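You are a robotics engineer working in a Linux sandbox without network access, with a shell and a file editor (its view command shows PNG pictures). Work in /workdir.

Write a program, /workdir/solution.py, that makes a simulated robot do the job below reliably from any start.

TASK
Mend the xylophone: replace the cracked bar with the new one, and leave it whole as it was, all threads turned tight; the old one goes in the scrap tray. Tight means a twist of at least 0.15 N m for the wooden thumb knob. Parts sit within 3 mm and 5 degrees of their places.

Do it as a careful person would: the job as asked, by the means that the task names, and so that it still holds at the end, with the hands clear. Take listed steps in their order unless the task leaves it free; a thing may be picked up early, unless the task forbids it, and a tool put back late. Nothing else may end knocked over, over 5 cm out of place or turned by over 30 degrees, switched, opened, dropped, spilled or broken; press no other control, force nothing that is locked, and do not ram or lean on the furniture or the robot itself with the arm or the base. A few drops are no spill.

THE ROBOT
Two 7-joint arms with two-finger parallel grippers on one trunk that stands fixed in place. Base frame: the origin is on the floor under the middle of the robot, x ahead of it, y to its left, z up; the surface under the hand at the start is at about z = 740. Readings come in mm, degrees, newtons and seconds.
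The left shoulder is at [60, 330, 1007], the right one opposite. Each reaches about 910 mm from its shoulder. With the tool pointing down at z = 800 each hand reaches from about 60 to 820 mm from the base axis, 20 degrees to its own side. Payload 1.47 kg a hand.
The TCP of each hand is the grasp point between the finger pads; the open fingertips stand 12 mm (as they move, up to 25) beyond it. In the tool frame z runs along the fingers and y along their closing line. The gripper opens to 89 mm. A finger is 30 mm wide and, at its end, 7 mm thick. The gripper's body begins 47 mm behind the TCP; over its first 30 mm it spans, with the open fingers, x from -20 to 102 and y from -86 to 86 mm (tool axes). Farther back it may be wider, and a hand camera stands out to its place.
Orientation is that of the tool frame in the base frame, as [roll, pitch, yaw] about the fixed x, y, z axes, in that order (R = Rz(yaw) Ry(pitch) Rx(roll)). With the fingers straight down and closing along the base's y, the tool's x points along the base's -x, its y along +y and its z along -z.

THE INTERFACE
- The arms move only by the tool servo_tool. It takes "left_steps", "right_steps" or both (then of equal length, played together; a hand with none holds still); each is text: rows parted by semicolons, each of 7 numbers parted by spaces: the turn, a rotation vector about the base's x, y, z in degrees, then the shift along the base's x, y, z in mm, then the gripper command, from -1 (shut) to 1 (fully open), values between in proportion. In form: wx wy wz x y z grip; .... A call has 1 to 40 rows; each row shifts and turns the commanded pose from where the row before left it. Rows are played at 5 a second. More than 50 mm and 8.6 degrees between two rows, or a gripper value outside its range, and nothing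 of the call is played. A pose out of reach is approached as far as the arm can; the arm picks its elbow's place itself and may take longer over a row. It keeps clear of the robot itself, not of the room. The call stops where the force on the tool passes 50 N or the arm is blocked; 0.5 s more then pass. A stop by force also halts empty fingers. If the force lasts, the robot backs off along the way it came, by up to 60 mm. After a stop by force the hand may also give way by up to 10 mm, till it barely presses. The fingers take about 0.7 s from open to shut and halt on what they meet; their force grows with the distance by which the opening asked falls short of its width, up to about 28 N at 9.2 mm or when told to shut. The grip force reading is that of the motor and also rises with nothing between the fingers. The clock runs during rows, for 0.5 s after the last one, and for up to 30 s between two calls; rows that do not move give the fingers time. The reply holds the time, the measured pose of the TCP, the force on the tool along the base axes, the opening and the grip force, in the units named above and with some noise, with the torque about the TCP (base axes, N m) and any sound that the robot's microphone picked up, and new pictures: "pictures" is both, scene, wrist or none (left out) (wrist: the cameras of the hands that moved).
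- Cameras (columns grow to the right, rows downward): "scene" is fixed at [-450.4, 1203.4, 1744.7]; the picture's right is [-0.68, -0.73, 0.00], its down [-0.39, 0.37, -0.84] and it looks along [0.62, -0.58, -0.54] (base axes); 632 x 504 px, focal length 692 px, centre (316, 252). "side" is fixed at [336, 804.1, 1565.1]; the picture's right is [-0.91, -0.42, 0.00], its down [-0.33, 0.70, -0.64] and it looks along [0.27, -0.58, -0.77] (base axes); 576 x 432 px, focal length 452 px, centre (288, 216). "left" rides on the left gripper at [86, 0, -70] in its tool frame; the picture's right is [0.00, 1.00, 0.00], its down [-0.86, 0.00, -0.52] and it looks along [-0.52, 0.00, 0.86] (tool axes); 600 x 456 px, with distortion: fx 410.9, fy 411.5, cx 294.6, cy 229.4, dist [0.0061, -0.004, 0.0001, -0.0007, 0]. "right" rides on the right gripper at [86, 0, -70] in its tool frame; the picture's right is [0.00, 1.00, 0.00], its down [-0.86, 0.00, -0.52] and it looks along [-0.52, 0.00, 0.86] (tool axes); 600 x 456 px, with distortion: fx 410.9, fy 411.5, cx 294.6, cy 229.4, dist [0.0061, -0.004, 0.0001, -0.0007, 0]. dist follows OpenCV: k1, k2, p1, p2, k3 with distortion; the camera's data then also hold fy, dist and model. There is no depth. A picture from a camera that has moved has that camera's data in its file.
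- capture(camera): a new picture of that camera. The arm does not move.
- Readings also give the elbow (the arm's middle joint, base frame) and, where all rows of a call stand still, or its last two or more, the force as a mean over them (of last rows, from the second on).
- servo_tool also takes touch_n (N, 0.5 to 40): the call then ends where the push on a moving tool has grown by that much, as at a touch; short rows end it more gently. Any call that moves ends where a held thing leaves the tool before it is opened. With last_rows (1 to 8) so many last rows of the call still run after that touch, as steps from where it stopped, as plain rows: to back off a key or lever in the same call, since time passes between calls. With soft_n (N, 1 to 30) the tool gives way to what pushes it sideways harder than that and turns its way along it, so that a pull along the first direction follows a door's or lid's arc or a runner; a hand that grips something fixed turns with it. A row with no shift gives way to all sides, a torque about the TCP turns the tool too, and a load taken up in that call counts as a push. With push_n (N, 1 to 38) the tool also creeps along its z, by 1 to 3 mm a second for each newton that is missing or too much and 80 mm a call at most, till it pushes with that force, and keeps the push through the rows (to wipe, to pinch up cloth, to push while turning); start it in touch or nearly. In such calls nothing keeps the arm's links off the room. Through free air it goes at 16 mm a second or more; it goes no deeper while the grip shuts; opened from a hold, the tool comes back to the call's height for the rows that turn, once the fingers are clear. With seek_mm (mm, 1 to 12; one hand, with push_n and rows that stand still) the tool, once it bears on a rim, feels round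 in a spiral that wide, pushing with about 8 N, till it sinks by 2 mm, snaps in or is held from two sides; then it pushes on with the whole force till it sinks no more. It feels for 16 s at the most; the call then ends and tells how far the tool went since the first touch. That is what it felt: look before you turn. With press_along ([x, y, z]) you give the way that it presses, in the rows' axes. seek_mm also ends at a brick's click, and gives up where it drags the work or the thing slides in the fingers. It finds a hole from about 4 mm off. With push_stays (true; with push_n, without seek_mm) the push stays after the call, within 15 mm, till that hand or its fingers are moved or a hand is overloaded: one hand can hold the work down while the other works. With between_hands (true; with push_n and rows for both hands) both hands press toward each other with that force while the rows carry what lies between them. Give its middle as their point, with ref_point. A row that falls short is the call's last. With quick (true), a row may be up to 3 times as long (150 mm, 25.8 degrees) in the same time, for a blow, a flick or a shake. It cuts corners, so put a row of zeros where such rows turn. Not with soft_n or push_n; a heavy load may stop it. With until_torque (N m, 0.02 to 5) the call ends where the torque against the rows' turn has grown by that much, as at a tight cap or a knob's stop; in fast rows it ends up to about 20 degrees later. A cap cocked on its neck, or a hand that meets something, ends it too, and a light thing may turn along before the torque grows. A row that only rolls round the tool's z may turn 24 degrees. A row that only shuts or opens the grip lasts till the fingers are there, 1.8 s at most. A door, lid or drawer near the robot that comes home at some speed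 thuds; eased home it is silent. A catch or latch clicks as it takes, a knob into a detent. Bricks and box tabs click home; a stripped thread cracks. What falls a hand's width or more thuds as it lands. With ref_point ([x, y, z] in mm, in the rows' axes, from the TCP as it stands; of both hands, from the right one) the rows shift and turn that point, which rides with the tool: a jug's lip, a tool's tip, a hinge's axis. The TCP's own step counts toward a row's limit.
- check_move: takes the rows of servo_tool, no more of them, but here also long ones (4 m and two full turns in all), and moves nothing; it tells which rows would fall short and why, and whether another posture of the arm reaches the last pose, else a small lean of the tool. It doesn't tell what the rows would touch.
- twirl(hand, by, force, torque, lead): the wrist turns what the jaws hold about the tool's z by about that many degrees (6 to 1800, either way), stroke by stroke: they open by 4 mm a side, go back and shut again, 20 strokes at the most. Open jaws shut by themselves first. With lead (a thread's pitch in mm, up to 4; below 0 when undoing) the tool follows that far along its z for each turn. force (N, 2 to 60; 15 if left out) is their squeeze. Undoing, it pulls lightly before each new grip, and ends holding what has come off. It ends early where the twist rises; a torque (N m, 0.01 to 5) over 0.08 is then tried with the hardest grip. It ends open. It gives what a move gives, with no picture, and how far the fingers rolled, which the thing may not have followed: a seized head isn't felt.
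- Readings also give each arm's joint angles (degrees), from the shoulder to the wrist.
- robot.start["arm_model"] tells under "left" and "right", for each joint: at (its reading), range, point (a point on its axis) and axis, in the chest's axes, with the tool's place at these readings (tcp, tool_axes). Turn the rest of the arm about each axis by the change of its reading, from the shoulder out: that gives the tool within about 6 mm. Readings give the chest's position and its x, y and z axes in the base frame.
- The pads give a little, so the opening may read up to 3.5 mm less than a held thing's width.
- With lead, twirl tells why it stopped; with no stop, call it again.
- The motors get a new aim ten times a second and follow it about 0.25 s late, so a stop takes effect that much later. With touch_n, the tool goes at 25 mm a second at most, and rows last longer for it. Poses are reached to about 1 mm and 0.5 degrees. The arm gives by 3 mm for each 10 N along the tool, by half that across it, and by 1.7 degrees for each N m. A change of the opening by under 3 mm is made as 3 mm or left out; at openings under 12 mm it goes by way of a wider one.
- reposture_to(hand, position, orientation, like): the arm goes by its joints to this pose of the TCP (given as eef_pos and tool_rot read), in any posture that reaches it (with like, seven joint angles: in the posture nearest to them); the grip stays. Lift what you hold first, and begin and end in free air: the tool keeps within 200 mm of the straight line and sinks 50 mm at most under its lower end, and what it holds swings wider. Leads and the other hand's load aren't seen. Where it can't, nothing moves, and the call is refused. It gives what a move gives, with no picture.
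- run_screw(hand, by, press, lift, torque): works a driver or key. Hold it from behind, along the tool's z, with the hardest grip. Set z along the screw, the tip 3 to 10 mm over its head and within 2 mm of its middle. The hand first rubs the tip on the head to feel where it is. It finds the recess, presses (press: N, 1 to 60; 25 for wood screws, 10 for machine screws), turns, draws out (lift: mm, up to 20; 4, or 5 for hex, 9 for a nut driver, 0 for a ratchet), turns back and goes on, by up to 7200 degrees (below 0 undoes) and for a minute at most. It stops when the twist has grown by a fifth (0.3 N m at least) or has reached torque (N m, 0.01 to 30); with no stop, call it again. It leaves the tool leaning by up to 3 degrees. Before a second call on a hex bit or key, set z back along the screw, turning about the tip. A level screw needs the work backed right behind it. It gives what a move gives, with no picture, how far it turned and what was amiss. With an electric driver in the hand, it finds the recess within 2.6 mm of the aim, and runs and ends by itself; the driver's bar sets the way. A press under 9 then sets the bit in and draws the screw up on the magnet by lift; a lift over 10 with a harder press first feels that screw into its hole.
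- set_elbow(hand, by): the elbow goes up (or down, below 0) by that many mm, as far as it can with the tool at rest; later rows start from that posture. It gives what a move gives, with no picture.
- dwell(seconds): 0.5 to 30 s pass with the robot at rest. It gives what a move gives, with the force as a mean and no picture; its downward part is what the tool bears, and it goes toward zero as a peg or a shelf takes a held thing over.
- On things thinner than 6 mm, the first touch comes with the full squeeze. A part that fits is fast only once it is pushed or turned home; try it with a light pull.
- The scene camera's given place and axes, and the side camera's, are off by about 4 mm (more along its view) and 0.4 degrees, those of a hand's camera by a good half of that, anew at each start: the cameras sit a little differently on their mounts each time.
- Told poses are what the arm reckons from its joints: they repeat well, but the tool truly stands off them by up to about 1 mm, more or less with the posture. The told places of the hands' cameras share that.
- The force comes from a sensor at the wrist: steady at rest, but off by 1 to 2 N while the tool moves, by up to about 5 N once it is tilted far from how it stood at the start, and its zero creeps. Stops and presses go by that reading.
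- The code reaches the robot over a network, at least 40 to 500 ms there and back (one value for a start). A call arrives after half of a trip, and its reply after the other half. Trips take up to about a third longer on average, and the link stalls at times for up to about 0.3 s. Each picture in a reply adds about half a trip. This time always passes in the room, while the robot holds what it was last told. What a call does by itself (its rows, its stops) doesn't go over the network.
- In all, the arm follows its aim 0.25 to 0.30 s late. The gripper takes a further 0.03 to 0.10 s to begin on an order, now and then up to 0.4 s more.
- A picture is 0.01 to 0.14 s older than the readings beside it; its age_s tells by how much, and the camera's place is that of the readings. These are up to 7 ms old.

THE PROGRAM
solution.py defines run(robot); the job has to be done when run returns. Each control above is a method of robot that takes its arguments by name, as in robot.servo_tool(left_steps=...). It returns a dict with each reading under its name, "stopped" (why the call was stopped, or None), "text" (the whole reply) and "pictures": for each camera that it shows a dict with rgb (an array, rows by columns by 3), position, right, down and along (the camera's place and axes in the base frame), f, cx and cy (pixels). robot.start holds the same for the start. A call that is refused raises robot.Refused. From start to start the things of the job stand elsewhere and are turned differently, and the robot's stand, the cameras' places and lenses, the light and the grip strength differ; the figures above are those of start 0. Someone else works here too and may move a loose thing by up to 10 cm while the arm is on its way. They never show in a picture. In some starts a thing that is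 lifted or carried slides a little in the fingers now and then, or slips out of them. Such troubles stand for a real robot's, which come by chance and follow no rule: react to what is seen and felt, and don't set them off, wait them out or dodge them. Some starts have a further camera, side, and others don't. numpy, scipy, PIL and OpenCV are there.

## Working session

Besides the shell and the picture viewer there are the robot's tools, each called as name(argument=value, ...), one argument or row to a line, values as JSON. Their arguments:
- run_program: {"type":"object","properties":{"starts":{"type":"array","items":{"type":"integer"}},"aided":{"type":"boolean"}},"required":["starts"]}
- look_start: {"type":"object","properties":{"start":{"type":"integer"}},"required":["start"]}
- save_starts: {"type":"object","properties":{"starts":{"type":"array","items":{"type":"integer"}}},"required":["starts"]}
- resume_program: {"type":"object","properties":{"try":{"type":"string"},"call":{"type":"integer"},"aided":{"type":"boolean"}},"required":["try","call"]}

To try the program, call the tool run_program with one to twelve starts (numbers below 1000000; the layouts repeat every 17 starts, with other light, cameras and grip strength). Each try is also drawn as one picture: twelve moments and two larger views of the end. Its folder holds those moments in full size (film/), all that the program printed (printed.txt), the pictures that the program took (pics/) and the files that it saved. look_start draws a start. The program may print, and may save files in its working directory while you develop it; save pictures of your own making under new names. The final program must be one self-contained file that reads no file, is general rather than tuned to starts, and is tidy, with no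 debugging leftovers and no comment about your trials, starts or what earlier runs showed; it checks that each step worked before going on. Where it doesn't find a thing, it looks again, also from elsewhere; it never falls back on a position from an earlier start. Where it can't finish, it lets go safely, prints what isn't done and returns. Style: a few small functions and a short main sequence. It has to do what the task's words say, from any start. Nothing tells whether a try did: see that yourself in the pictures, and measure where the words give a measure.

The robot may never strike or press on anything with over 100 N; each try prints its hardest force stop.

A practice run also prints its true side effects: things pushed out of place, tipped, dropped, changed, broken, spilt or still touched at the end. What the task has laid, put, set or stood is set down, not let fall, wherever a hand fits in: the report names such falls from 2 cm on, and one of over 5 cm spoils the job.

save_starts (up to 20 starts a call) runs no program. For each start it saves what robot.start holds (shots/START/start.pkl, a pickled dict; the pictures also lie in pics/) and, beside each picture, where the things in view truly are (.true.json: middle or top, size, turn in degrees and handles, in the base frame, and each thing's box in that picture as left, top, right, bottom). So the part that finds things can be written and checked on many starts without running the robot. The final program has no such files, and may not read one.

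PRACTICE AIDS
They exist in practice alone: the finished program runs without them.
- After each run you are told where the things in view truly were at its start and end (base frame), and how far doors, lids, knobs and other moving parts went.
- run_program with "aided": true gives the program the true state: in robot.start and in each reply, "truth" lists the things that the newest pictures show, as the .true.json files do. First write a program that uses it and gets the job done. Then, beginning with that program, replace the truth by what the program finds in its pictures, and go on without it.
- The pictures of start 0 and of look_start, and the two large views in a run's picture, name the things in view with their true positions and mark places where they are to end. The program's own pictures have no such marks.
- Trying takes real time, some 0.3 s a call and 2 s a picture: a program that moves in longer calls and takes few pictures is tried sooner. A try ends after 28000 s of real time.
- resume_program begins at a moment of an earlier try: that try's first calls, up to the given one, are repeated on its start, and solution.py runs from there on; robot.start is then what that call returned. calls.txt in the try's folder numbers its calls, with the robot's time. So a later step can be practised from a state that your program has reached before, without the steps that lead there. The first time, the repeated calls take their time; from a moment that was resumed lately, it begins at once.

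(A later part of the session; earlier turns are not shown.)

run_program(
  starts=[212,213,214,215,216,217,218,219,220,221,222,223],
)

```text
start 212: the program ran to its end; ended at 597 s after 264 calls; force stops 0; side effects: none; picture: runs/049_start212/film.png
truly, at the start (base frame, mm): toy xylophone middle [641.0, 255.0, 765.0], turned -90.0 degrees; red bar middle [641.0, 363.0, 776.0], turned -90.0 degrees; orange bar middle [641.0, 309.0, 776.0], turned -90.0 degrees; yellow bar middle [641.0, 255.0, 776.0], turned -90.0 degrees; new bar middle [619.0, 545.0, 758.0], turned -108.0 degrees; blue bar middle [641.0, 147.0, 776.0], turned -90.0 degrees; wooden thumb knob middle [591.0, 363.0, 790.0], turned -90.0 degrees; wooden thumb knob middle [690.0, 363.0, 790.0], turned -90.0 degrees; wooden thumb knob middle [594.0, 309.0, 790.0], turned -90.0 degrees; wooden thumb knob middle [687.0, 309.0, 790.0], turned -90.0 degrees; wooden thumb knob middle [597.0, 255.0, 790.0], turned -90.0 degrees; wooden thumb knob middle [684.0, 255.0, 790.0], turned -90.0 degrees; wooden thumb knob middle [600.0, 201.0, 790.0], turned -90.0 degrees; wooden thumb knob middle [681.0, 201.0, 790.0], turned -90.0 degrees; wooden thumb knob middle [603.0, 147.0, 790.0], turned -90.0 degrees; wooden thumb knob middle [678.0, 147.0, 790.0], turned -90.0 degrees
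truly, at the end (base frame, mm): toy xylophone middle [640.0, 255.0, 765.0], turned -91.0 degrees; red bar middle [641.0, 363.0, 776.0], turned -91.0 degrees; orange bar middle [640.0, 309.0, 776.0], turned -91.0 degrees; yellow bar middle [640.0, 255.0, 776.0], turned -91.0 degrees; new bar middle [639.0, 201.0, 776.0], turned -90.0 degrees; blue bar middle [639.0, 147.0, 776.0], turned -91.0 degrees; wooden thumb knob middle [591.0, 363.0, 790.0], turned -90.0 degrees; wooden thumb knob middle [690.0, 362.0, 790.0], turned -90.0 degrees; wooden thumb knob middle [593.0, 309.0, 790.0], turned -90.0 degrees; wooden thumb knob middle [687.0, 308.0, 790.0], turned -90.0 degrees; wooden thumb knob middle [596.0, 255.0, 790.0], turned -90.0 degrees; wooden thumb knob middle [683.0, 254.0, 790.0], turned -90.0 degrees; wooden thumb knob middle [599.0, 201.0, 790.0], turned -175.0 degrees; wooden thumb knob middle [679.0, 200.0, 790.0], turned 179.0 degrees; wooden thumb knob middle [601.0, 147.0, 790.0], turned -90.0 degrees; wooden thumb knob middle [676.0, 146.0, 790.0], turned -90.0 degrees
The xylophone is mended.

start 213: the program ran to its end; ended at 751 s after 293 calls; force stops 0; side effects: none; picture: runs/049_start213/film.png
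truly, at the start (base frame, mm): toy xylophone middle [641.0, 113.0, 765.0], turned -90.0 degrees; red bar middle [641.0, 221.0, 776.0], turned -90.0 degrees; orange bar middle [641.0, 167.0, 776.0], turned -90.0 degrees; yellow bar middle [641.0, 113.0, 776.0], turned -90.0 degrees; new bar middle [636.0, 413.0, 758.0], turned -62.0 degrees; blue bar middle [641.0, 5.0, 776.0], turned -90.0 degrees; wooden thumb knob middle [591.0, 221.0, 790.0], turned -90.0 degrees; wooden thumb knob middle [690.0, 221.0, 790.0], turned -90.0 degrees; wooden thumb knob middle [594.0, 167.0, 790.0], turned -90.0 degrees; wooden thumb knob middle [687.0, 167.0, 790.0], turned -90.0 degrees; wooden thumb knob middle [597.0, 113.0, 790.0], turned -90.0 degrees; wooden thumb knob middle [684.0, 113.0, 790.0], turned -90.0 degrees; wooden thumb knob middle [600.0, 59.0, 790.0], turned -90.0 degrees; wooden thumb knob middle [681.0, 59.0, 790.0], turned -90.0 degrees; wooden thumb knob middle [603.0, 5.0, 790.0], turned -90.0 degrees; wooden thumb knob middle [678.0, 5.0, 790.0], turned -90.0 degrees
truly, at the end (base frame, mm): toy xylophone middle [640.0, 112.0, 765.0], turned -90.0 degrees; red bar middle [640.0, 220.0, 776.0], turned -90.0 degrees; orange bar middle [640.0, 166.0, 776.0], turned -90.0 degrees; yellow bar middle [641.0, 112.0, 776.0], turned -90.0 degrees; new bar middle [640.0, 58.0, 776.0], turned -89.0 degrees; blue bar middle [641.0, 4.0, 776.0], turned -90.0 degrees; wooden thumb knob middle [590.0, 220.0, 790.0], turned -90.0 degrees; wooden thumb knob middle [690.0, 220.0, 790.0], turned -90.0 degrees; wooden thumb knob middle [594.0, 166.0, 790.0], turned -90.0 degrees; wooden thumb knob middle [687.0, 166.0, 790.0], turned -90.0 degrees; wooden thumb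 knob middle [597.0, 112.0, 790.0], turned -90.0 degrees; wooden thumb knob middle [684.0, 112.0, 790.0], turned -90.0 degrees; wooden thumb knob middle [600.0, 58.0, 790.0], turned 154.0 degrees; wooden thumb knob middle [681.0, 58.0, 790.0], turned 169.0 degrees; wooden thumb knob middle [604.0, 4.0, 790.0], turned -90.0 degrees; wooden thumb knob middle [678.0, 4.0, 790.0], turned -90.0 degrees
The xylophone is mended.

start 214: the program ran to its end; ended at 643 s after 292 calls; force stops 0; side effects: none; picture: runs/049_start214/film.png
truly, at the start (base frame, mm): toy xylophone middle [676.0, 78.0, 765.0], turned -90.0 degrees; red bar middle [676.0, 186.0, 776.0], turned -90.0 degrees; orange bar middle [676.0, 132.0, 776.0], turned -90.0 degrees; yellow bar middle [676.0, 78.0, 776.0], turned -90.0 degrees; new bar middle [679.0, 378.0, 758.0], turned -87.0 degrees; blue bar middle [676.0, -30.0, 776.0], turned -90.0 degrees; wooden thumb knob middle [626.0, 186.0, 790.0], turned -90.0 degrees; wooden thumb knob middle [726.0, 186.0, 790.0], turned -90.0 degrees; wooden thumb knob middle [629.0, 132.0, 790.0], turned -90.0 degrees; wooden thumb knob middle [723.0, 132.0, 790.0], turned -90.0 degrees; wooden thumb knob middle [632.0, 78.0, 790.0], turned -90.0 degrees; wooden thumb knob middle [719.0, 78.0, 790.0], turned -90.0 degrees; wooden thumb knob middle [636.0, 24.0, 790.0], turned -90.0 degrees; wooden thumb knob middle [716.0, 24.0, 790.0], turned -90.0 degrees; wooden thumb knob middle [639.0, -30.0, 790.0], turned -90.0 degrees; wooden thumb knob middle [713.0, -30.0, 790.0], turned -90.0 degrees
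truly, at the end (base frame, mm): toy xylophone middle [676.0, 82.0, 765.0], turned -91.0 degrees; red bar middle [677.0, 190.0, 776.0], turned -91.0 degrees; orange bar middle [677.0, 136.0, 776.0], turned -91.0 degrees; yellow bar middle [676.0, 82.0, 776.0], turned -91.0 degrees; new bar middle [676.0, 28.0, 776.0], turned -90.0 degrees; blue bar middle [675.0, -26.0, 776.0], turned -91.0 degrees; wooden thumb knob middle [628.0, 191.0, 790.0], turned -91.0 degrees; wooden thumb knob middle [727.0, 190.0, 790.0], turned -91.0 degrees; wooden thumb knob middle [630.0, 137.0, 790.0], turned -91.0 degrees; wooden thumb knob middle [723.0, 136.0, 790.0], turned -91.0 degrees; wooden thumb knob middle [632.0, 83.0, 790.0], turned -91.0 degrees; wooden thumb knob middle [719.0, 82.0, 790.0], turned -91.0 degrees; wooden thumb knob middle [635.0, 29.0, 790.0], turned 150.0 degrees; wooden thumb knob middle [716.0, 28.0, 790.0], turned 144.0 degrees; wooden thumb knob middle [637.0, -25.0, 790.0], turned -91.0 degrees; wooden thumb knob middle [712.0, -26.0, 790.0], turned -91.0 degrees
The xylophone is mended.

start 215: the program ran to its end; ended at 706 s after 277 calls; force stops 0; side effects: none; picture: runs/049_start215/film.png
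truly, at the start (base frame, mm): toy xylophone middle [535.0, 78.0, 765.0], turned -90.0 degrees; red bar middle [535.0, 186.0, 776.0], turned -90.0 degrees; orange bar middle [535.0, 132.0, 776.0], turned -90.0 degrees; yellow bar middle [535.0, 78.0, 776.0], turned -90.0 degrees; new bar middle [526.0, 366.0, 758.0], turned -82.0 degrees; blue bar middle [535.0, -30.0, 776.0], turned -90.0 degrees; wooden thumb knob middle [485.0, 186.0, 790.0], turned -90.0 degrees; wooden thumb knob middle [584.0, 186.0, 790.0], turned -90.0 degrees; wooden thumb knob middle [488.0, 132.0, 790.0], turned -90.0 degrees; wooden thumb knob middle [581.0, 132.0, 790.0], turned -90.0 degrees; wooden thumb knob middle [491.0, 78.0, 790.0], turned -90.0 degrees; wooden thumb knob middle [578.0, 78.0, 790.0], turned -90.0 degrees; wooden thumb knob middle [494.0, 24.0, 790.0], turned -90.0 degrees; wooden thumb knob middle [575.0, 24.0, 790.0], turned -90.0 degrees; wooden thumb knob middle [497.0, -30.0, 790.0], turned -90.0 degrees; wooden thumb knob middle [572.0, -30.0, 790.0], turned -90.0 degrees
truly, at the end (base frame, mm): toy xylophone middle [535.0, 78.0, 765.0], turned -90.0 degrees; red bar middle [536.0, 186.0, 776.0], turned -90.0 degrees; orange bar middle [536.0, 132.0, 776.0], turned -90.0 degrees; yellow bar middle [535.0, 78.0, 776.0], turned -90.0 degrees; new bar middle [536.0, 24.0, 776.0], turned -91.0 degrees; blue bar middle [535.0, -30.0, 776.0], turned -90.0 degrees; wooden thumb knob middle [486.0, 186.0, 790.0], turned -90.0 degrees; wooden thumb knob middle [586.0, 185.0, 790.0], turned -90.0 degrees; wooden thumb knob middle [489.0, 132.0, 790.0], turned -90.0 degrees; wooden thumb knob middle [582.0, 131.0, 790.0], turned -90.0 degrees; wooden thumb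 knob middle [492.0, 78.0, 790.0], turned -90.0 degrees; wooden thumb knob middle [579.0, 77.0, 790.0], turned -90.0 degrees; wooden thumb knob middle [495.0, 24.0, 790.0], turned 166.0 degrees; wooden thumb knob middle [575.0, 23.0, 790.0], turned 142.0 degrees; wooden thumb knob middle [497.0, -30.0, 790.0], turned -90.0 degrees; wooden thumb knob middle [572.0, -31.0, 790.0], turned -90.0 degrees
A part slipped out of the left hand.
The xylophone is mended.

start 216: the program ran to its end; ended at 657 s after 266 calls; force stops 0; side effects: none; picture: runs/049_start216/film.png
truly, at the start (base frame, mm): toy xylophone middle [605.0, 149.0, 765.0], turned -90.0 degrees; red bar middle [605.0, 257.0, 776.0], turned -90.0 degrees; orange bar middle [605.0, 203.0, 776.0], turned -90.0 degrees; yellow bar middle [605.0, 149.0, 776.0], turned -90.0 degrees; new bar middle [610.0, 435.0, 758.0], turned -83.0 degrees; blue bar middle [605.0, 41.0, 776.0], turned -90.0 degrees; wooden thumb knob middle [555.0, 257.0, 790.0], turned -90.0 degrees; wooden thumb knob middle [655.0, 257.0, 790.0], turned -90.0 degrees; wooden thumb knob middle [559.0, 203.0, 790.0], turned -90.0 degrees; wooden thumb knob middle [652.0, 203.0, 790.0], turned -90.0 degrees; wooden thumb knob middle [562.0, 149.0, 790.0], turned -90.0 degrees; wooden thumb knob middle [649.0, 149.0, 790.0], turned -90.0 degrees; wooden thumb knob middle [565.0, 95.0, 790.0], turned -90.0 degrees; wooden thumb knob middle [646.0, 95.0, 790.0], turned -90.0 degrees; wooden thumb knob middle [568.0, 41.0, 790.0], turned -90.0 degrees; wooden thumb knob middle [643.0, 41.0, 790.0], turned -90.0 degrees
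truly, at the end (base frame, mm): toy xylophone middle [604.0, 148.0, 765.0], turned -91.0 degrees; red bar middle [605.0, 256.0, 776.0], turned -91.0 degrees; orange bar middle [605.0, 202.0, 776.0], turned -91.0 degrees; yellow bar middle [604.0, 148.0, 776.0], turned -91.0 degrees; new bar middle [604.0, 94.0, 776.0], turned -91.0 degrees; blue bar middle [602.0, 40.0, 776.0], turned -91.0 degrees; wooden thumb knob middle [555.0, 257.0, 790.0], turned -91.0 degrees; wooden thumb knob middle [655.0, 256.0, 790.0], turned -91.0 degrees; wooden thumb knob middle [558.0, 203.0, 790.0], turned -91.0 degrees; wooden thumb knob middle [651.0, 202.0, 790.0], turned -91.0 degrees; wooden thumb knob middle [560.0, 149.0, 790.0], turned -91.0 degrees; wooden thumb knob middle [647.0, 148.0, 790.0], turned -91.0 degrees; wooden thumb knob middle [563.0, 95.0, 790.0], turned 157.0 degrees; wooden thumb knob middle [643.0, 94.0, 790.0], turned 164.0 degrees; wooden thumb knob middle [565.0, 41.0, 790.0], turned -91.0 degrees; wooden thumb knob middle [640.0, 40.0, 790.0], turned -91.0 degrees
The xylophone is mended.

start 217: the program ran to its end; ended at 753 s after 282 calls; force stops 0; side effects: none; picture: runs/049_start217/film.png
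truly, at the start (base frame, mm): toy xylophone middle [711.0, 184.0, 765.0], turned -90.0 degrees; red bar middle [711.0, 292.0, 776.0], turned -90.0 degrees; orange bar middle [711.0, 238.0, 776.0], turned -90.0 degrees; yellow bar middle [711.0, 184.0, 776.0], turned -90.0 degrees; new bar middle [710.0, 469.0, 758.0], turned -100.0 degrees; blue bar middle [711.0, 76.0, 776.0], turned -90.0 degrees; wooden thumb knob middle [662.0, 292.0, 790.0], turned -90.0 degrees; wooden thumb knob middle [761.0, 292.0, 790.0], turned -90.0 degrees; wooden thumb knob middle [665.0, 238.0, 790.0], turned -90.0 degrees; wooden thumb knob middle [758.0, 238.0, 790.0], turned -90.0 degrees; wooden thumb knob middle [668.0, 184.0, 790.0], turned -90.0 degrees; wooden thumb knob middle [755.0, 184.0, 790.0], turned -90.0 degrees; wooden thumb knob middle [671.0, 130.0, 790.0], turned -90.0 degrees; wooden thumb knob middle [752.0, 130.0, 790.0], turned -90.0 degrees; wooden thumb knob middle [674.0, 76.0, 790.0], turned -90.0 degrees; wooden thumb knob middle [749.0, 76.0, 790.0], turned -90.0 degrees
truly, at the end (base frame, mm): toy xylophone middle [715.0, 186.0, 765.0], turned -90.0 degrees; red bar middle [714.0, 294.0, 776.0], turned -90.0 degrees; orange bar middle [715.0, 240.0, 776.0], turned -90.0 degrees; yellow bar middle [715.0, 186.0, 776.0], turned -90.0 degrees; new bar middle [716.0, 133.0, 776.0], turned -90.0 degrees; blue bar middle [716.0, 78.0, 776.0], turned -90.0 degrees; wooden thumb knob middle [665.0, 294.0, 790.0], turned -89.0 degrees; wooden thumb knob middle [764.0, 295.0, 790.0], turned -89.0 degrees; wooden thumb knob middle [668.0, 240.0, 790.0], turned -89.0 degrees; wooden thumb knob middle [761.0, 241.0, 790.0], turned -89.0 degrees; wooden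 thumb knob middle [672.0, 186.0, 790.0], turned -89.0 degrees; wooden thumb knob middle [759.0, 187.0, 790.0], turned -89.0 degrees; wooden thumb knob middle [675.0, 132.0, 790.0], turned -180.0 degrees; wooden thumb knob middle [756.0, 133.0, 790.0], turned -173.0 degrees; wooden thumb knob middle [679.0, 78.0, 790.0], turned -89.0 degrees; wooden thumb knob middle [753.0, 79.0, 790.0], turned -89.0 degrees
The xylophone is mended.

start 218: the program ran to its end; ended at 650 s after 266 calls; force stops 0; side effects: none; picture: runs/049_start218/film.png
truly, at the start (base frame, mm): toy xylophone middle [535.0, 78.0, 765.0], turned -90.0 degrees; red bar middle [535.0, 186.0, 776.0], turned -90.0 degrees; orange bar middle [535.0, 132.0, 776.0], turned -90.0 degrees; yellow bar middle [535.0, 78.0, 776.0], turned -90.0 degrees; new bar middle [531.0, 380.0, 758.0], turned -74.0 degrees; blue bar middle [535.0, -30.0, 776.0], turned -90.0 degrees; wooden thumb knob middle [485.0, 186.0, 790.0], turned -90.0 degrees; wooden thumb knob middle [584.0, 186.0, 790.0], turned -90.0 degrees; wooden thumb knob middle [488.0, 132.0, 790.0], turned -90.0 degrees; wooden thumb knob middle [581.0, 132.0, 790.0], turned -90.0 degrees; wooden thumb knob middle [491.0, 78.0, 790.0], turned -90.0 degrees; wooden thumb knob middle [578.0, 78.0, 790.0], turned -90.0 degrees; wooden thumb knob middle [494.0, 24.0, 790.0], turned -90.0 degrees; wooden thumb knob middle [575.0, 24.0, 790.0], turned -90.0 degrees; wooden thumb knob middle [497.0, -30.0, 790.0], turned -90.0 degrees; wooden thumb knob middle [572.0, -30.0, 790.0], turned -90.0 degrees
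truly, at the end (base frame, mm): toy xylophone middle [533.0, 78.0, 765.0], turned -91.0 degrees; red bar middle [534.0, 186.0, 776.0], turned -91.0 degrees; orange bar middle [534.0, 132.0, 776.0], turned -91.0 degrees; yellow bar middle [533.0, 78.0, 776.0], turned -91.0 degrees; new bar middle [533.0, 24.0, 776.0], turned -89.0 degrees; blue bar middle [532.0, -30.0, 776.0], turned -91.0 degrees; wooden thumb knob middle [484.0, 187.0, 790.0], turned -91.0 degrees; wooden thumb knob middle [584.0, 186.0, 790.0], turned -91.0 degrees; wooden thumb knob middle [487.0, 133.0, 790.0], turned -91.0 degrees; wooden thumb knob middle [580.0, 132.0, 790.0], turned -91.0 degrees; wooden thumb knob middle [490.0, 79.0, 790.0], turned -91.0 degrees; wooden thumb knob middle [577.0, 78.0, 790.0], turned -91.0 degrees; wooden thumb knob middle [492.0, 25.0, 790.0], turned 159.0 degrees; wooden thumb knob middle [573.0, 24.0, 790.0], turned 146.0 degrees; wooden thumb knob middle [495.0, -29.0, 790.0], turned -91.0 degrees; wooden thumb knob middle [569.0, -30.0, 790.0], turned -91.0 degrees
The xylophone is mended.

start 219: the program ran to its end; ended at 721 s after 293 calls; force stops 0; side effects: none; picture: runs/049_start219/film.png
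truly, at the start (base frame, mm): toy xylophone middle [641.0, 42.0, 765.0], turned -90.0 degrees; red bar middle [641.0, 150.0, 776.0], turned -90.0 degrees; orange bar middle [641.0, 96.0, 776.0], turned -90.0 degrees; yellow bar middle [641.0, 42.0, 776.0], turned -90.0 degrees; new bar middle [626.0, 341.0, 758.0], turned -106.0 degrees; blue bar middle [641.0, -66.0, 776.0], turned -90.0 degrees; wooden thumb knob middle [591.0, 150.0, 790.0], turned -90.0 degrees; wooden thumb knob middle [690.0, 150.0, 790.0], turned -90.0 degrees; wooden thumb knob middle [594.0, 96.0, 790.0], turned -90.0 degrees; wooden thumb knob middle [687.0, 96.0, 790.0], turned -90.0 degrees; wooden thumb knob middle [597.0, 42.0, 790.0], turned -90.0 degrees; wooden thumb knob middle [684.0, 42.0, 790.0], turned -90.0 degrees; wooden thumb knob middle [600.0, -12.0, 790.0], turned -90.0 degrees; wooden thumb knob middle [681.0, -12.0, 790.0], turned -90.0 degrees; wooden thumb knob middle [603.0, -66.0, 790.0], turned -90.0 degrees; wooden thumb knob middle [678.0, -66.0, 790.0], turned -90.0 degrees
truly, at the end (base frame, mm): toy xylophone middle [642.0, 42.0, 765.0], turned -90.0 degrees; red bar middle [642.0, 150.0, 776.0], turned -90.0 degrees; orange bar middle [642.0, 96.0, 776.0], turned -90.0 degrees; yellow bar middle [642.0, 42.0, 776.0], turned -90.0 degrees; new bar middle [643.0, -12.0, 776.0], turned -90.0 degrees; blue bar middle [643.0, -66.0, 776.0], turned -90.0 degrees; wooden thumb knob middle [592.0, 150.0, 790.0], turned -90.0 degrees; wooden thumb knob middle [692.0, 150.0, 790.0], turned -90.0 degrees; wooden thumb knob middle [596.0, 96.0, 790.0], turned -90.0 degrees; wooden thumb knob middle [689.0, 96.0, 790.0], turned -90.0 degrees; wooden thumb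 knob middle [599.0, 42.0, 790.0], turned -90.0 degrees; wooden thumb knob middle [686.0, 42.0, 790.0], turned -90.0 degrees; wooden thumb knob middle [602.0, -12.0, 790.0], turned 158.0 degrees; wooden thumb knob middle [683.0, -12.0, 790.0], turned 128.0 degrees; wooden thumb knob middle [605.0, -66.0, 790.0], turned -90.0 degrees; wooden thumb knob middle [680.0, -66.0, 790.0], turned -90.0 degrees
The xylophone is mended.

start 220: the program ran to its end; ended at 636 s after 287 calls; force stops 0; side effects: none; picture: runs/049_start220/film.png
truly, at the start (base frame, mm): toy xylophone middle [641.0, 113.0, 765.0], turned -90.0 degrees; red bar middle [641.0, 221.0, 776.0], turned -90.0 degrees; orange bar middle [641.0, 167.0, 776.0], turned -90.0 degrees; yellow bar middle [641.0, 113.0, 776.0], turned -90.0 degrees; new bar middle [621.0, 404.0, 758.0], turned -85.0 degrees; blue bar middle [641.0, 5.0, 776.0], turned -90.0 degrees; wooden thumb knob middle [591.0, 221.0, 790.0], turned -90.0 degrees; wooden thumb knob middle [690.0, 221.0, 790.0], turned -90.0 degrees; wooden thumb knob middle [594.0, 167.0, 790.0], turned -90.0 degrees; wooden thumb knob middle [687.0, 167.0, 790.0], turned -90.0 degrees; wooden thumb knob middle [597.0, 113.0, 790.0], turned -90.0 degrees; wooden thumb knob middle [684.0, 113.0, 790.0], turned -90.0 degrees; wooden thumb knob middle [600.0, 59.0, 790.0], turned -90.0 degrees; wooden thumb knob middle [681.0, 59.0, 790.0], turned -90.0 degrees; wooden thumb knob middle [603.0, 5.0, 790.0], turned -90.0 degrees; wooden thumb knob middle [678.0, 5.0, 790.0], turned -90.0 degrees
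truly, at the end (base frame, mm): toy xylophone middle [642.0, 111.0, 765.0], turned -90.0 degrees; red bar middle [641.0, 219.0, 776.0], turned -90.0 degrees; orange bar middle [641.0, 165.0, 776.0], turned -90.0 degrees; yellow bar middle [642.0, 111.0, 776.0], turned -90.0 degrees; new bar middle [642.0, 57.0, 776.0], turned -90.0 degrees; blue bar middle [642.0, 3.0, 776.0], turned -90.0 degrees; wooden thumb knob middle [591.0, 219.0, 790.0], turned -90.0 degrees; wooden thumb knob middle [691.0, 219.0, 790.0], turned -90.0 degrees; wooden thumb knob middle [595.0, 165.0, 790.0], turned -90.0 degrees; wooden thumb knob middle [688.0, 165.0, 790.0], turned -90.0 degrees; wooden thumb knob middle [598.0, 111.0, 790.0], turned -90.0 degrees; wooden thumb knob middle [685.0, 111.0, 790.0], turned -90.0 degrees; wooden thumb knob middle [601.0, 57.0, 790.0], turned 151.0 degrees; wooden thumb knob middle [682.0, 57.0, 790.0], turned 156.0 degrees; wooden thumb knob middle [605.0, 3.0, 790.0], turned -90.0 degrees; wooden thumb knob middle [679.0, 3.0, 790.0], turned -90.0 degrees
The xylophone is mended.

start 221: the program ran to its end; ended at 634 s after 264 calls; force stops 0; side effects: none; picture: runs/049_start221/film.png
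truly, at the start (base frame, mm): toy xylophone middle [641.0, 255.0, 765.0], turned -90.0 degrees; red bar middle [641.0, 363.0, 776.0], turned -90.0 degrees; orange bar middle [641.0, 309.0, 776.0], turned -90.0 degrees; yellow bar middle [641.0, 255.0, 776.0], turned -90.0 degrees; new bar middle [647.0, 558.0, 758.0], turned -98.0 degrees; blue bar middle [641.0, 147.0, 776.0], turned -90.0 degrees; wooden thumb knob middle [591.0, 363.0, 790.0], turned -90.0 degrees; wooden thumb knob middle [690.0, 363.0, 790.0], turned -90.0 degrees; wooden thumb knob middle [594.0, 309.0, 790.0], turned -90.0 degrees; wooden thumb knob middle [687.0, 309.0, 790.0], turned -90.0 degrees; wooden thumb knob middle [597.0, 255.0, 790.0], turned -90.0 degrees; wooden thumb knob middle [684.0, 255.0, 790.0], turned -90.0 degrees; wooden thumb knob middle [600.0, 201.0, 790.0], turned -90.0 degrees; wooden thumb knob middle [681.0, 201.0, 790.0], turned -90.0 degrees; wooden thumb knob middle [603.0, 147.0, 790.0], turned -90.0 degrees; wooden thumb knob middle [678.0, 147.0, 790.0], turned -90.0 degrees
truly, at the end (base frame, mm): toy xylophone middle [639.0, 253.0, 765.0], turned -91.0 degrees; red bar middle [640.0, 361.0, 776.0], turned -91.0 degrees; orange bar middle [640.0, 307.0, 776.0], turned -91.0 degrees; yellow bar middle [639.0, 253.0, 776.0], turned -91.0 degrees; new bar middle [638.0, 199.0, 776.0], turned -91.0 degrees; blue bar middle [637.0, 145.0, 776.0], turned -91.0 degrees; wooden thumb knob middle [591.0, 362.0, 790.0], turned -91.0 degrees; wooden thumb knob middle [690.0, 360.0, 790.0], turned -91.0 degrees; wooden thumb knob middle [593.0, 308.0, 790.0], turned -91.0 degrees; wooden thumb knob middle [686.0, 307.0, 790.0], turned -91.0 degrees; wooden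 thumb knob middle [595.0, 254.0, 790.0], turned -91.0 degrees; wooden thumb knob middle [682.0, 253.0, 790.0], turned -91.0 degrees; wooden thumb knob middle [598.0, 200.0, 790.0], turned -177.0 degrees; wooden thumb knob middle [678.0, 199.0, 790.0], turned 177.0 degrees; wooden thumb knob middle [600.0, 146.0, 790.0], turned -91.0 degrees; wooden thumb knob middle [674.0, 145.0, 790.0], turned -91.0 degrees
The xylophone is mended.

start 222: the program ran to its end; ended at 677 s after 294 calls; force stops 0; side effects: none; picture: runs/049_start222/film.png
truly, at the start (base frame, mm): toy xylophone middle [676.0, 78.0, 765.0], turned -90.0 degrees; red bar middle [676.0, 186.0, 776.0], turned -90.0 degrees; orange bar middle [676.0, 132.0, 776.0], turned -90.0 degrees; yellow bar middle [676.0, 78.0, 776.0], turned -90.0 degrees; new bar middle [668.0, 365.0, 758.0], turned -100.0 degrees; blue bar middle [676.0, -30.0, 776.0], turned -90.0 degrees; wooden thumb knob middle [626.0, 186.0, 790.0], turned -90.0 degrees; wooden thumb knob middle [726.0, 186.0, 790.0], turned -90.0 degrees; wooden thumb knob middle [629.0, 132.0, 790.0], turned -90.0 degrees; wooden thumb knob middle [723.0, 132.0, 790.0], turned -90.0 degrees; wooden thumb knob middle [632.0, 78.0, 790.0], turned -90.0 degrees; wooden thumb knob middle [719.0, 78.0, 790.0], turned -90.0 degrees; wooden thumb knob middle [636.0, 24.0, 790.0], turned -90.0 degrees; wooden thumb knob middle [716.0, 24.0, 790.0], turned -90.0 degrees; wooden thumb knob middle [639.0, -30.0, 790.0], turned -90.0 degrees; wooden thumb knob middle [713.0, -30.0, 790.0], turned -90.0 degrees
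truly, at the end (base frame, mm): toy xylophone middle [673.0, 78.0, 765.0], turned -91.0 degrees; red bar middle [675.0, 185.0, 776.0], turned -91.0 degrees; orange bar middle [674.0, 131.0, 776.0], turned -91.0 degrees; yellow bar middle [673.0, 78.0, 776.0], turned -91.0 degrees; new bar middle [671.0, 24.0, 776.0], turned -91.0 degrees; blue bar middle [670.0, -30.0, 776.0], turned -91.0 degrees; wooden thumb knob middle [625.0, 187.0, 790.0], turned -91.0 degrees; wooden thumb knob middle [725.0, 184.0, 790.0], turned -91.0 degrees; wooden thumb knob middle [627.0, 133.0, 790.0], turned -91.0 degrees; wooden thumb knob middle [720.0, 130.0, 790.0], turned -91.0 degrees; wooden thumb knob middle [629.0, 79.0, 790.0], turned -91.0 degrees; wooden thumb knob middle [716.0, 76.0, 790.0], turned -91.0 degrees; wooden thumb knob middle [631.0, 24.0, 790.0], turned 149.0 degrees; wooden thumb knob middle [712.0, 23.0, 790.0], turned 152.0 degrees; wooden thumb knob middle [633.0, -30.0, 790.0], turned -91.0 degrees; wooden thumb knob middle [707.0, -31.0, 790.0], turned -91.0 degrees
The xylophone is mended.

start 223: the program ran to its end; ended at 416 s after 192 calls; force stops 0; side effects: none; picture: runs/049_start223/film.png
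truly, at the start (base frame, mm): toy xylophone middle [605.0, 7.0, 765.0], turned -90.0 degrees; red bar middle [605.0, 115.0, 776.0], turned -90.0 degrees; orange bar middle [605.0, 61.0, 776.0], turned -90.0 degrees; yellow bar middle [605.0, 7.0, 776.0], turned -90.0 degrees; new bar middle [602.0, 309.0, 758.0], turned -101.0 degrees; blue bar middle [605.0, -101.0, 776.0], turned -90.0 degrees; wooden thumb knob middle [555.0, 115.0, 790.0], turned -90.0 degrees; wooden thumb knob middle [655.0, 115.0, 790.0], turned -90.0 degrees; wooden thumb knob middle [559.0, 61.0, 790.0], turned -90.0 degrees; wooden thumb knob middle [652.0, 61.0, 790.0], turned -90.0 degrees; wooden thumb knob middle [562.0, 7.0, 790.0], turned -90.0 degrees; wooden thumb knob middle [649.0, 7.0, 790.0], turned -90.0 degrees; wooden thumb knob middle [565.0, -47.0, 790.0], turned -90.0 degrees; wooden thumb knob middle [646.0, -47.0, 790.0], turned -90.0 degrees; wooden thumb knob middle [568.0, -101.0, 790.0], turned -90.0 degrees; wooden thumb knob middle [643.0, -101.0, 790.0], turned -90.0 degrees
truly, at the end (base frame, mm): toy xylophone middle [606.0, 8.0, 765.0], turned -90.0 degrees; red bar middle [606.0, 116.0, 776.0], turned -90.0 degrees; orange bar middle [606.0, 62.0, 776.0], turned -90.0 degrees; yellow bar middle [606.0, 8.0, 776.0], turned -90.0 degrees; new bar middle [602.0, 309.0, 758.0], turned -101.0 degrees; blue bar middle [606.0, -100.0, 776.0], turned -90.0 degrees; wooden thumb knob middle [556.0, 115.0, 790.0], turned -90.0 degrees; wooden thumb knob middle [655.0, 116.0, 790.0], turned -90.0 degrees; wooden thumb knob middle [559.0, 61.0, 790.0], turned -90.0 degrees; wooden thumb knob middle [652.0, 62.0, 790.0], turned -90.0 degrees; wooden thumb knob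 middle [562.0, 8.0, 790.0], turned -90.0 degrees; wooden thumb knob middle [649.0, 8.0, 790.0], turned -90.0 degrees; wooden thumb knob middle [476.0, -79.0, 748.0], turned 50.0 degrees; wooden thumb knob middle [476.0, -14.0, 748.0], turned 52.0 degrees; wooden thumb knob middle [569.0, -100.0, 790.0], turned -90.0 degrees; wooden thumb knob middle [643.0, -100.0, 790.0], turned -90.0 degrees
A part slipped out of the right hand.
Stopped: the cracked bar does not get into the tray. Not done: scrapping the cracked bar, fitting the new bar, screwing the far knob tight, screwing the near knob tight, putting the xylophone back in its place.
```

```bash
cd /workdir; ls runs | tail -15; cat runs/049_start223/printed.txt; cmp solution.py dev/main.py && echo same; wc -l solution.py
```

```text
046_start205
047_start205
048_start205
049_start212
049_start213
049_start214
049_start215
049_start216
049_start217
049_start218
049_start219
049_start220
049_start221
049_start222
049_start223
A part slipped out of the right hand.
Stopped: the cracked bar does not get into the tray. Not done: scrapping the cracked bar, fitting the new bar, screwing the far knob tight, screwing the near knob tight, putting the xylophone back in its place.
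same
914 solution.py
```

```bash
cd /workdir; ls runs/049_start223 runs/049_start223/pics | head -120; tail -120 runs/049_start223/calls.txt | cut -c1-170
```

```text
runs/049_start223:
calls.txt
film
film.png
pics
printed.txt
solution.py

runs/049_start223/pics:
000_left.json
000_left.png
000_right.json
000_right.png
000_scene.json
000_scene.png
000_side.json
000_side.png
007_left.json
007_left.png
009_left.json
009_left.png
012_left.json
012_left.png
014_left.json
014_left.png
017_left.json
017_left.png
021_left.json
021_left.png
024_left.json
024_left.png
027_left.json
027_left.png
075_left.json
075_left.png
079_left.json
079_left.png
082_left.json
082_left.png
085_left.json
085_left.png
129_left.json
129_left.png
133_left.json
133_left.png
139_right.json
139_right.png
141_right.json
141_right.png
143_right.json
143_right.png
145_right.json
145_right.png
149_right.json
149_right.png
151_right.json
151_right.png
163_right.json
163_right.png
165_right.json
165_right.png
174_right.json
174_right.png
176_right.json
176_right.png
186_right.json
186_right.png
188_right.json
188_right.png
196_right.json
196_right.png
198_right.json
198_right.png
207_right.json
207_right.png
209_right.json
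209_right.png
220_right.json
220_right.png
222_right.json
222_right.png
73 191.1 s servo_tool
74 192.2 s servo_tool
75 196.7 s servo_tool
76 201.9 s servo_tool
77 203.0 s servo_tool
78 207.6 s servo_tool
79 211.9 s servo_tool
80 213.0 s servo_tool
81 217.5 s servo_tool
82 222.2 s servo_tool
83 223.3 s servo_tool
84 227.8 s servo_tool
85 232.1 s servo_tool
86 233.2 s servo_tool
87 237.7 s servo_tool
88 241.6 s servo_tool
89 242.7 s servo_tool
90 247.2 s servo_tool
91 248.7 s servo_tool
92 250.2 s servo_tool
93 251.7 s servo_tool
94 252.8 s servo_tool
95 255.1 s servo_tool
96 261.8 s servo_tool
97 262.9 s servo_tool
98 264.6 s servo_tool
99 268.4 s servo_tool
100 268.6 s capture
101 269.8 s servo_tool
102 271.5 s servo_tool
103 271.7 s capture
104 276.1 s servo_tool
105 277.2 s servo_tool
106 281.1 s reposture_to
107 284.4 s servo_tool
108 284.6 s capture
109 288.3 s servo_tool
110 288.4 s capture
111 293.2 s servo_tool
112 293.4 s capture
113 296.3 s servo_tool
114 296.5 s capture
115 297.8 s servo_tool
116 300.1 s servo_tool
117 300.3 s capture
118 302.9 s servo_tool
119 303.1 s capture
120 304.8 s servo_tool
121 306.4 s servo_tool
122 309.6 s servo_tool
123 310.6 s servo_tool
124 314.3 s servo_tool
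125 316.0 s servo_tool
126 317.3 s servo_tool
127 318.6 s servo_tool
128 319.9 s servo_tool
129 321.8 s servo_tool
130 321.9 s capture
131 323.9 s servo_tool
132 324.2 s capture
133 325.9 s servo_tool
134 327.9 s servo_tool
135 330.4 s servo_tool
136 331.5 s servo_tool
137 333.1 s servo_tool
138 334.4 s servo_tool
139 336.3 s servo_tool
140 336.4 s capture
141 338.5 s servo_tool
142 338.6 s capture
143 340.4 s servo_tool
144 342.0 s servo_tool
145 343.1 s servo_tool
146 345.7 s servo_tool
147 346.6 s servo_tool
148 348.2 s servo_tool
149 349.5 s servo_tool
150 351.4 s servo_tool
151 351.6 s capture
152 353.5 s servo_tool
153 353.7 s capture
154 355.4 s servo_tool
155 357.4 s servo_tool
156 359.9 s servo_tool
157 360.8 s servo_tool
158 362.4 s servo_tool
159 363.8 s servo_tool
160 365.6 s servo_tool
161 365.8 s capture
162 368.1 s servo_tool
163 368.2 s capture
164 370.0 s servo_tool
165 371.6 s servo_tool
166 374.3 s servo_tool
167 375.2 s servo_tool
168 376.9 s servo_tool
169 378.2 s servo_tool
170 380.2 s servo_tool
171 380.4 s capture
172 382.4 s servo_tool
173 382.6 s capture
174 384.4 s servo_tool
175 386.1 s servo_tool
176 388.6 s servo_tool
177 389.6 s servo_tool
178 391.2 s servo_tool
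179 392.5 s servo_tool
180 395.4 s servo_tool
181 398.9 s reposture_to
182 400.8 s servo_tool
183 401.0 s capture
184 403.2 s servo_tool
185 403.3 s capture
186 405.1 s servo_tool
187 406.8 s servo_tool
188 409.3 s servo_tool
189 410.1 s servo_tool
190 411.8 s servo_tool
191 412.9 s servo_tool
192 415.7 s servo_tool
```

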